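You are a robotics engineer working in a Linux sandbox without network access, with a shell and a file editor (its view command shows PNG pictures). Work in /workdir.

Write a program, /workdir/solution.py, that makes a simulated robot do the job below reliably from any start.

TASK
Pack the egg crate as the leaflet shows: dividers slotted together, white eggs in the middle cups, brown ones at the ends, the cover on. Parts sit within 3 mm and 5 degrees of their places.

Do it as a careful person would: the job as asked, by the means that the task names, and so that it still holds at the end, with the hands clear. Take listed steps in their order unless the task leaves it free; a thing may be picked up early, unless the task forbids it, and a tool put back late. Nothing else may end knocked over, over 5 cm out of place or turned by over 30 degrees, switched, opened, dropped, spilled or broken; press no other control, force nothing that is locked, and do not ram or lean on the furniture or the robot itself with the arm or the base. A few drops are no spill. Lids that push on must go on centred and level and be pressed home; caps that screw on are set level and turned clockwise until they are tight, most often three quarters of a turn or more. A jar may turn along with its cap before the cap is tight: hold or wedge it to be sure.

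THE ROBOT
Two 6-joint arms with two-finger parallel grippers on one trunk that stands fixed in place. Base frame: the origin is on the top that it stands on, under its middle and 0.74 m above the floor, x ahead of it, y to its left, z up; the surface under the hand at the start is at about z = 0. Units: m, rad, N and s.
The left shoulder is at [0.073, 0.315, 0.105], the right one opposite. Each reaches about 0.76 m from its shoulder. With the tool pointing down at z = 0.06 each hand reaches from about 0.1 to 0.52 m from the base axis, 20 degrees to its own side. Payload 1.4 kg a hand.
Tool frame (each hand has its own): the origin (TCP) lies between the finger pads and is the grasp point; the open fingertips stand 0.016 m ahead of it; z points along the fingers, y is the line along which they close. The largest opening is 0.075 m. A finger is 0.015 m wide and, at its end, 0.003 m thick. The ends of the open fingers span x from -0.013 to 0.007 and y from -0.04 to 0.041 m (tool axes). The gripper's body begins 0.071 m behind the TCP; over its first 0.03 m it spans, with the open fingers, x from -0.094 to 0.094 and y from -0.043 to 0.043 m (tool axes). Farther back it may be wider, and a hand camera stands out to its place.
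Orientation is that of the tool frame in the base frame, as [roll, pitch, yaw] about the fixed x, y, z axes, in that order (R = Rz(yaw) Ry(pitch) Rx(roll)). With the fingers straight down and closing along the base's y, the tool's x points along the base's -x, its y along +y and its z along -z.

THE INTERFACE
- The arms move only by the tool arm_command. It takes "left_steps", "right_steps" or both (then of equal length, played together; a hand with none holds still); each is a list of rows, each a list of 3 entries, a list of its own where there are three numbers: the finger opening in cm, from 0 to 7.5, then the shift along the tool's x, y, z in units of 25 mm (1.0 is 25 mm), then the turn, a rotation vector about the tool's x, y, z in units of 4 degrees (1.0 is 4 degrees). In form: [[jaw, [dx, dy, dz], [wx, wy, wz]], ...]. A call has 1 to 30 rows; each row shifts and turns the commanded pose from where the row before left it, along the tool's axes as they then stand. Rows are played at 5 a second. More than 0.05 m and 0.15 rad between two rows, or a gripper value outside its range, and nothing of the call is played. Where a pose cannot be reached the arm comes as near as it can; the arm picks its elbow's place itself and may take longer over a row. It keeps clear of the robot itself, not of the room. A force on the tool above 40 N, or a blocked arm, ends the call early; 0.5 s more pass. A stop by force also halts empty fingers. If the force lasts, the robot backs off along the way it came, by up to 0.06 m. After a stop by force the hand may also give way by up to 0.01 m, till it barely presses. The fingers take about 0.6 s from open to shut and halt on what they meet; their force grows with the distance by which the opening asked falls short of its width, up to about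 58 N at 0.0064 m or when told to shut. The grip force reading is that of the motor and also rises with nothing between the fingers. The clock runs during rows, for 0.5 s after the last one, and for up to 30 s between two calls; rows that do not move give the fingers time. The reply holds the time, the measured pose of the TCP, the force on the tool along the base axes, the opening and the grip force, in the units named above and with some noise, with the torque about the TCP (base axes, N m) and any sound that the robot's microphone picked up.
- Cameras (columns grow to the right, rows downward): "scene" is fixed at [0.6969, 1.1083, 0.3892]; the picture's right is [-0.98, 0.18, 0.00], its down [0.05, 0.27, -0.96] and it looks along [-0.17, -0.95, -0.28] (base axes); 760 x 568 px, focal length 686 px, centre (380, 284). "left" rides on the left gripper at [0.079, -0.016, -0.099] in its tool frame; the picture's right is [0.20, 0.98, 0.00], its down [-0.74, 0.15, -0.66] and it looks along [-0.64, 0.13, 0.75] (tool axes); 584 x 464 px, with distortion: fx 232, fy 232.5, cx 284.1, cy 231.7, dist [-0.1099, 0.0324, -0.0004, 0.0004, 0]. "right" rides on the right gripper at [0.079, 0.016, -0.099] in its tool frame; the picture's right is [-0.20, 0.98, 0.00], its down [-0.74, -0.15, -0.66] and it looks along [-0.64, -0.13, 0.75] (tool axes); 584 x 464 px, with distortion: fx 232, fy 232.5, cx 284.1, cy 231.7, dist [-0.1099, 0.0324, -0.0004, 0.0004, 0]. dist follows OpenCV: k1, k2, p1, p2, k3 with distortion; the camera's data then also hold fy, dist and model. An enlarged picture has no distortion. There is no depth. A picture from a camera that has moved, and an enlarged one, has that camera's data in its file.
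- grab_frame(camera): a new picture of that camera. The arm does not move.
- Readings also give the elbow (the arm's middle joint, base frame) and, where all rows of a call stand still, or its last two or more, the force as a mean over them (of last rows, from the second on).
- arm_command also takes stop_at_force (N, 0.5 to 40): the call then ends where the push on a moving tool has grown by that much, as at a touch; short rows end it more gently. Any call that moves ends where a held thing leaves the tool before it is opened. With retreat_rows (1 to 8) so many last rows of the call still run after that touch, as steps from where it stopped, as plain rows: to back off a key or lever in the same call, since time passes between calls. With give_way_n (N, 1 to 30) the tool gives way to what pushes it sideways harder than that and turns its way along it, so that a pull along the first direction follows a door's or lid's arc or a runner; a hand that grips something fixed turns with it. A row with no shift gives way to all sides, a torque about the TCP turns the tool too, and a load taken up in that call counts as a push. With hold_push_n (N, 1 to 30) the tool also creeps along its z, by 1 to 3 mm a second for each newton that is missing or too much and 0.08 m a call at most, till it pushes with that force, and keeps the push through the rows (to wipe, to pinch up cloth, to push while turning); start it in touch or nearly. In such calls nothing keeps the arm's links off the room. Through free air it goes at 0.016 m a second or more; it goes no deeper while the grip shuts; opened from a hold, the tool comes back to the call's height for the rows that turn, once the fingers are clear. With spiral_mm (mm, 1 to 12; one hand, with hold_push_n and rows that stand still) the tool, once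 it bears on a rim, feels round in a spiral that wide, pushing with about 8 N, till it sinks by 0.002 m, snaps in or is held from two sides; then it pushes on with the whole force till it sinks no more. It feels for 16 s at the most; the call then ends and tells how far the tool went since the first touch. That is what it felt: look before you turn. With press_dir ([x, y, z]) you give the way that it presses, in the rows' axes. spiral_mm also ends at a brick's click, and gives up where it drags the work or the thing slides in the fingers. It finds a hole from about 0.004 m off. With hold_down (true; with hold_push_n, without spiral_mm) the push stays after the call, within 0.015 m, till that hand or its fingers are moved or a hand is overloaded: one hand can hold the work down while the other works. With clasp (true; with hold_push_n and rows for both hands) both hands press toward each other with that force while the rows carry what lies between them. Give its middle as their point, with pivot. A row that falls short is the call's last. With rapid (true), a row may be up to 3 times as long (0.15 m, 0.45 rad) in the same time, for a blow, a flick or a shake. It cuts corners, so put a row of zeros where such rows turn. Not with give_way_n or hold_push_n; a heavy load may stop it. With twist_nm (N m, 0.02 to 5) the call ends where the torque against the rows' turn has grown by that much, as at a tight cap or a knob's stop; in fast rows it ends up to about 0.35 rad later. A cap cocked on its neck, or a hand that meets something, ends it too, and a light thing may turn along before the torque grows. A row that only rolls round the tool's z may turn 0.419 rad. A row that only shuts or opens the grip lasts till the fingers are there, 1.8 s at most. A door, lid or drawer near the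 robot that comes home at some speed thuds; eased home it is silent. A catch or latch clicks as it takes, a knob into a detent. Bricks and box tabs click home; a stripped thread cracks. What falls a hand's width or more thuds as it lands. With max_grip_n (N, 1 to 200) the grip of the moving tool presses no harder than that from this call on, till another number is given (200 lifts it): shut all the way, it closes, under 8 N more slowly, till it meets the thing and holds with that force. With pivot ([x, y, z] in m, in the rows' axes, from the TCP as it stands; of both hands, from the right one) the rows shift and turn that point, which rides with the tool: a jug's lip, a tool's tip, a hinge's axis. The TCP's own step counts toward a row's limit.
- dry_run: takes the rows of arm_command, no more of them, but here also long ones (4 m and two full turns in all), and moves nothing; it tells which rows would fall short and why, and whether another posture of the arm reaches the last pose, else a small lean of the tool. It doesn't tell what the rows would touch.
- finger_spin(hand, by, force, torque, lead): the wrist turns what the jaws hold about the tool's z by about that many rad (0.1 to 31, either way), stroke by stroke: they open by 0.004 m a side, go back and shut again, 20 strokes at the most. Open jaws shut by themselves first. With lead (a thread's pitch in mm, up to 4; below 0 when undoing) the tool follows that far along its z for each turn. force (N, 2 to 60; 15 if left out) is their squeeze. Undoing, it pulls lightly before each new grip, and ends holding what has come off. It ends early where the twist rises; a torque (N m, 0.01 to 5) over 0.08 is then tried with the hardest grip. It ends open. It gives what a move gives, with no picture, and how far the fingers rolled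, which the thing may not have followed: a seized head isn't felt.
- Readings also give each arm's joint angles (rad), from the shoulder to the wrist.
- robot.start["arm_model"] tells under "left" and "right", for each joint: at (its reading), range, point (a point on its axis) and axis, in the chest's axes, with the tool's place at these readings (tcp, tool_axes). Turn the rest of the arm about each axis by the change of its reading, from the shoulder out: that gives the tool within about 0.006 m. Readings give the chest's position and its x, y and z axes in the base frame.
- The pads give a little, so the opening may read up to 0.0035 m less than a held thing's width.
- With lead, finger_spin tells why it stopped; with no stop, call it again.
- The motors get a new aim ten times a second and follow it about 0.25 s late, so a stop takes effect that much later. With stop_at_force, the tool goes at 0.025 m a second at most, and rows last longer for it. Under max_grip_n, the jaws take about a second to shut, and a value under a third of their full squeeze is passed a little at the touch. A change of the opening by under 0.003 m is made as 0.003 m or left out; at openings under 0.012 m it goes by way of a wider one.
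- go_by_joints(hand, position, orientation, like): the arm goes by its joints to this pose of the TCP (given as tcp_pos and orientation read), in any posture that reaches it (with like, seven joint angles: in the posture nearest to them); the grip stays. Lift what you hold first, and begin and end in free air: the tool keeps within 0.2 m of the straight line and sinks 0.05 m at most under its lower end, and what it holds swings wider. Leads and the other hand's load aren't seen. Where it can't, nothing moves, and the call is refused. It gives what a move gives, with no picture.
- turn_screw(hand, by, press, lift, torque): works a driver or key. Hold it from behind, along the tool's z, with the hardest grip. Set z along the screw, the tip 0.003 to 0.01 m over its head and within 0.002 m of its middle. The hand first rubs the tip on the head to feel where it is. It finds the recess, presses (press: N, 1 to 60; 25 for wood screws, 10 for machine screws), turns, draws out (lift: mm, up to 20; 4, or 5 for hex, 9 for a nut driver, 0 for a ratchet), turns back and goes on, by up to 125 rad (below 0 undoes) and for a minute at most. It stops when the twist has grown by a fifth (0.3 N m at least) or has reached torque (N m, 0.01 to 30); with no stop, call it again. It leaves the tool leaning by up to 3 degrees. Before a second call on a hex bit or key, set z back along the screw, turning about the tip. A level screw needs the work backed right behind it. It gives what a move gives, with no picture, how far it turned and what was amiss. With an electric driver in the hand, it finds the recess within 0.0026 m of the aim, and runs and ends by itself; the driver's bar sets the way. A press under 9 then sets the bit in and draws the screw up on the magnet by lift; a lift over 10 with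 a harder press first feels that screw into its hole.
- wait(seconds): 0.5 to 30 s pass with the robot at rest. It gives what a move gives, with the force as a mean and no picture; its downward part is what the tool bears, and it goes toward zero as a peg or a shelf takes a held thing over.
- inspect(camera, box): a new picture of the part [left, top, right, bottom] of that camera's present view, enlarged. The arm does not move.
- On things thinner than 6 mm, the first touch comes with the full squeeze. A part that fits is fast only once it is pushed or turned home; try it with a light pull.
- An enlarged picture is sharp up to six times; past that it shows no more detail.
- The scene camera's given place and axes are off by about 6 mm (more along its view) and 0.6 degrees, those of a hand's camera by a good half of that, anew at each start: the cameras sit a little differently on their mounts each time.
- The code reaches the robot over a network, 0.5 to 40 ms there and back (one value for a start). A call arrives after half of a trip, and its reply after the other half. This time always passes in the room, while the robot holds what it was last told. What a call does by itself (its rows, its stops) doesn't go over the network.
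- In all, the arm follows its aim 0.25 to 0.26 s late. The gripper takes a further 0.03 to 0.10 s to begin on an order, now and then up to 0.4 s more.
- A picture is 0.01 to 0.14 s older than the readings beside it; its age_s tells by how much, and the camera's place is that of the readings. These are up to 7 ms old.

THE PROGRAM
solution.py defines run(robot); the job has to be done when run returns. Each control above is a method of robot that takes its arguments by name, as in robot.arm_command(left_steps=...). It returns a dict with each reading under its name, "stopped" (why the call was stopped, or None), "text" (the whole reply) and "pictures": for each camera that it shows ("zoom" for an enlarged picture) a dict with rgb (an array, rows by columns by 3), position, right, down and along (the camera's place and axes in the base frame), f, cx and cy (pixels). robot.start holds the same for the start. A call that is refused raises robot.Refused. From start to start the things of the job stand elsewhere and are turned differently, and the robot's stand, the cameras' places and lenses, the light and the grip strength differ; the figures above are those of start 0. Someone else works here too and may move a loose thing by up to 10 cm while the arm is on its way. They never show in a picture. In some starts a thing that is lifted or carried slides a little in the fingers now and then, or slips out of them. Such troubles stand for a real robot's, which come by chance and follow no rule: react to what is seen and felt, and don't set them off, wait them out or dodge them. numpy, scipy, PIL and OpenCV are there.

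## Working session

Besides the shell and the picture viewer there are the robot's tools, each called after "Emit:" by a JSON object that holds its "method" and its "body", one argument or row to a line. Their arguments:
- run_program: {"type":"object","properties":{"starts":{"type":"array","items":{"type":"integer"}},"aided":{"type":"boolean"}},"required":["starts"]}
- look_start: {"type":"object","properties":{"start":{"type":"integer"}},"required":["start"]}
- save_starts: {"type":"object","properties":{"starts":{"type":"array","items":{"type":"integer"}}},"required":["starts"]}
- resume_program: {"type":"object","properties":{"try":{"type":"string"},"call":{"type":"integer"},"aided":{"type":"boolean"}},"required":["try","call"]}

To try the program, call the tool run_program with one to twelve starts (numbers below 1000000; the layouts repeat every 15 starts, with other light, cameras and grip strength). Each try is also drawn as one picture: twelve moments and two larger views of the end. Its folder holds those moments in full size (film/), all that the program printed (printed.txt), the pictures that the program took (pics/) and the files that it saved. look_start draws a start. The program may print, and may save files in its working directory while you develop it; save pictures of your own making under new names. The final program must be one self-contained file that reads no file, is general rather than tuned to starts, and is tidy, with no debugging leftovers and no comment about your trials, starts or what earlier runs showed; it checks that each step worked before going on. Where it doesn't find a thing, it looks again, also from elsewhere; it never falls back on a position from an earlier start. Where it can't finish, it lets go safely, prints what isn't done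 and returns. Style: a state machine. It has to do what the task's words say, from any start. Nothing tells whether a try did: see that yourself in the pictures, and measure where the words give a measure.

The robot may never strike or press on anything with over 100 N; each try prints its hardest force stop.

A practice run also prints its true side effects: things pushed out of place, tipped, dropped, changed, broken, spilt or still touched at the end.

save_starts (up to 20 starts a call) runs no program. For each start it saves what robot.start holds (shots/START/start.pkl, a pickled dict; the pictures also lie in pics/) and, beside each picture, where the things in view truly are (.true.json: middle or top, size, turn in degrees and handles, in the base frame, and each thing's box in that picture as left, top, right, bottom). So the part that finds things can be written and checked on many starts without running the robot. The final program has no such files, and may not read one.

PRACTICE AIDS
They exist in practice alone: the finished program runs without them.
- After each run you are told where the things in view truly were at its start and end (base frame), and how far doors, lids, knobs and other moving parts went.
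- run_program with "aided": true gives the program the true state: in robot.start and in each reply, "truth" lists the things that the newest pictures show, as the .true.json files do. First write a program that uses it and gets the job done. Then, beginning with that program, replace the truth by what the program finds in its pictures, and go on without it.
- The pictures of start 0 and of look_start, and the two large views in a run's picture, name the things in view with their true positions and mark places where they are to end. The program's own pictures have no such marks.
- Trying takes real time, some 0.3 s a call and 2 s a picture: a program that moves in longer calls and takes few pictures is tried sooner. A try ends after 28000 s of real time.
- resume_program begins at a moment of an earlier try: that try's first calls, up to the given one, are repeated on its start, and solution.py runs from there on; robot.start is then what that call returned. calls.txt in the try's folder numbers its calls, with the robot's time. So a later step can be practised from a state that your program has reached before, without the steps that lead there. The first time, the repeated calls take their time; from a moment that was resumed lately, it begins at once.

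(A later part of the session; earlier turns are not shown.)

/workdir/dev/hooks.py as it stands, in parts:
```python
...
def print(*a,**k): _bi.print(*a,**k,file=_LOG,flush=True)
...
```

View /workdir/start0/pics/000_scene.png

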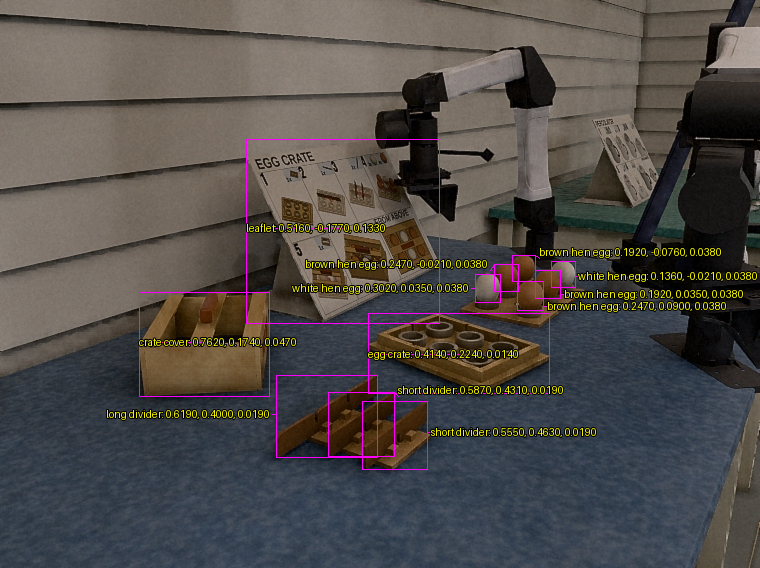

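```bash
cd /workdir; python3 - <<'E'
import json
for s in range(15):
    d=json.load(open(f'shots/{s}/pics/000_scene.true.json'))['things']
    print(s,' '.join(f"{t['name'][:9].replace(' ','_')}({t['centre'][0]*1e3:.0f},{t['centre'][1]*1e3:.0f};{t.get('yaw',0):.0f})" for t in d if not any(k in t['name'] for k in('divider ','hen','short div','long div')) or 'rack' in t['name']))
E
ls runs | tail -8; python3 -c "
import json
d=json.load(open('/workdir/shots/0/pics/000_scene.true.json'))
for t in d['things']: print(t)
print([k for k in d])"
```

```text
0 egg_crate(414,224;123) crate_cov(762,174;-95) leaflet(516,-177;-133)
1 egg_crate(403,153;-126) crate_cov(758,305;93) leaflet(516,-74;-126)
2 egg_crate(405,184;-94) crate_cov(778,288;-179) leaflet(570,-136;-134)
3 egg_crate(463,164;70) crate_cov(803,331;13) leaflet(544,-77;-135)
4 egg_crate(391,246;-112) crate_cov(747,358;-147) leaflet(499,-87;-138)
5 egg_crate(408,227;-135) crate_cov(735,178;30) leaflet(471,-129;-132)
6 egg_crate(451,149;54) crate_cov(735,329;-61) leaflet(507,-114;-133)
7 egg_crate(435,182;41) crate_cov(774,342;122) leaflet(524,-142;-131)
8 egg_crate(277,104;13) crate_cov(465,387;133) leaflet(618,-171;-93)
9 egg_crate(428,185;-59) crate_cov(734,197;47) leaflet(527,-87;-136)
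10 egg_crate(490,213;150) crate_cov(819,236;-84) leaflet(495,-159;-143)
11 egg_crate(334,289;-134) crate_cov(635,395;-13) leaflet(372,-7;-141)
12 egg_crate(487,180;22) crate_cov(719,362;87) leaflet(558,-73;-134)
13 egg_crate(329,210;101) crate_cov(724,170;-125) leaflet(522,-124;-135)
14 egg_crate(357,267;-80) crate_cov(752,213;165) leaflet(480,-94;-134)
017_start5
017_start6
017_start8
017_start9
018_start0
018_start14
018_start8
018_start9
{'name': 'egg crate', 'centre': [0.414, 0.224, 0.014], 'size': [0.214, 0.154, 0.027], 'yaw': 123.0, 'tilt': 0, 'foot_top_z': [0.0, 0.027], 'box': [368, 313, 549, 393]}
{'name': 'long divider', 'centre': [0.619, 0.4, 0.019], 'size': [0.183, 0.004, 0.026], 'yaw': -135.0, 'tilt': 0, 'foot_top_z': [0.006, 0.032], 'box': [276, 375, 377, 457]}
{'name': 'short divider', 'centre': [0.555, 0.463, 0.019], 'size': [0.123, 0.004, 0.026], 'yaw': -135.0, 'tilt': 0, 'foot_top_z': [0.006, 0.032], 'box': [362, 401, 427, 469]}
{'name': 'short divider', 'centre': [0.587, 0.431, 0.019], 'size': [0.123, 0.004, 0.026], 'yaw': -135.0, 'tilt': 0, 'foot_top_z': [0.006, 0.032], 'box': [328, 392, 394, 456]}
{'name': 'brown hen egg', 'centre': [0.247, -0.021, 0.038], 'size': [0.043, 0.043, 0.057], 'yaw': -135.0, 'tilt': 0, 'foot_top_z': [0.01, 0.066], 'box': [494, 264, 518, 291]}
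{'name': 'white hen egg', 'centre': [0.302, 0.035, 0.038], 'size': [0.043, 0.043, 0.057], 'yaw': -135.0, 'tilt': 0, 'foot_top_z': [0.01, 0.066], 'box': [475, 274, 500, 302]}
{'name': 'brown hen egg', 'centre': [0.192, -0.076, 0.038], 'size': [0.043, 0.043, 0.057], 'yaw': -135.0, 'tilt': 0, 'foot_top_z': [0.01, 0.066], 'box': [512, 255, 535, 281]}
{'name': 'brown hen egg', 'centre': [0.247, 0.09, 0.038], 'size': [0.043, 0.043, 0.057], 'yaw': -135.0, 'tilt': 0, 'foot_top_z': [0.01, 0.066], 'box': [517, 281, 543, 310]}
{'name': 'white hen egg', 'centre': [0.136, -0.021, 0.038], 'size': [0.043, 0.043, 0.057], 'yaw': -135.0, 'tilt': 0, 'foot_top_z': [0.01, 0.066], 'box': [551, 261, 575, 287]}
{'name': 'brown hen egg', 'centre': [0.192, 0.035, 0.038], 'size': [0.043, 0.043, 0.057], 'yaw': -135.0, 'tilt': 0, 'foot_top_z': [0.01, 0.066], 'box': [535, 270, 560, 298]}
{'name': 'crate cover', 'centre': [0.762, 0.174, 0.047], 'size': [0.209, 0.149, 0.093], 'yaw': -95.0, 'tilt': 0, 'foot_top_z': [0.0, 0.093], 'box': [139, 292, 269, 396]}
{'name': 'leaflet', 'centre': [0.516, -0.177, 0.133], 'size': [0.42, 0.193, 0.265], 'yaw': -133.0, 'tilt': 0, 'foot_top_z': [0.0, 0.265], 'box': [246, 139, 439, 323]}
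['time_s', 'things']
```

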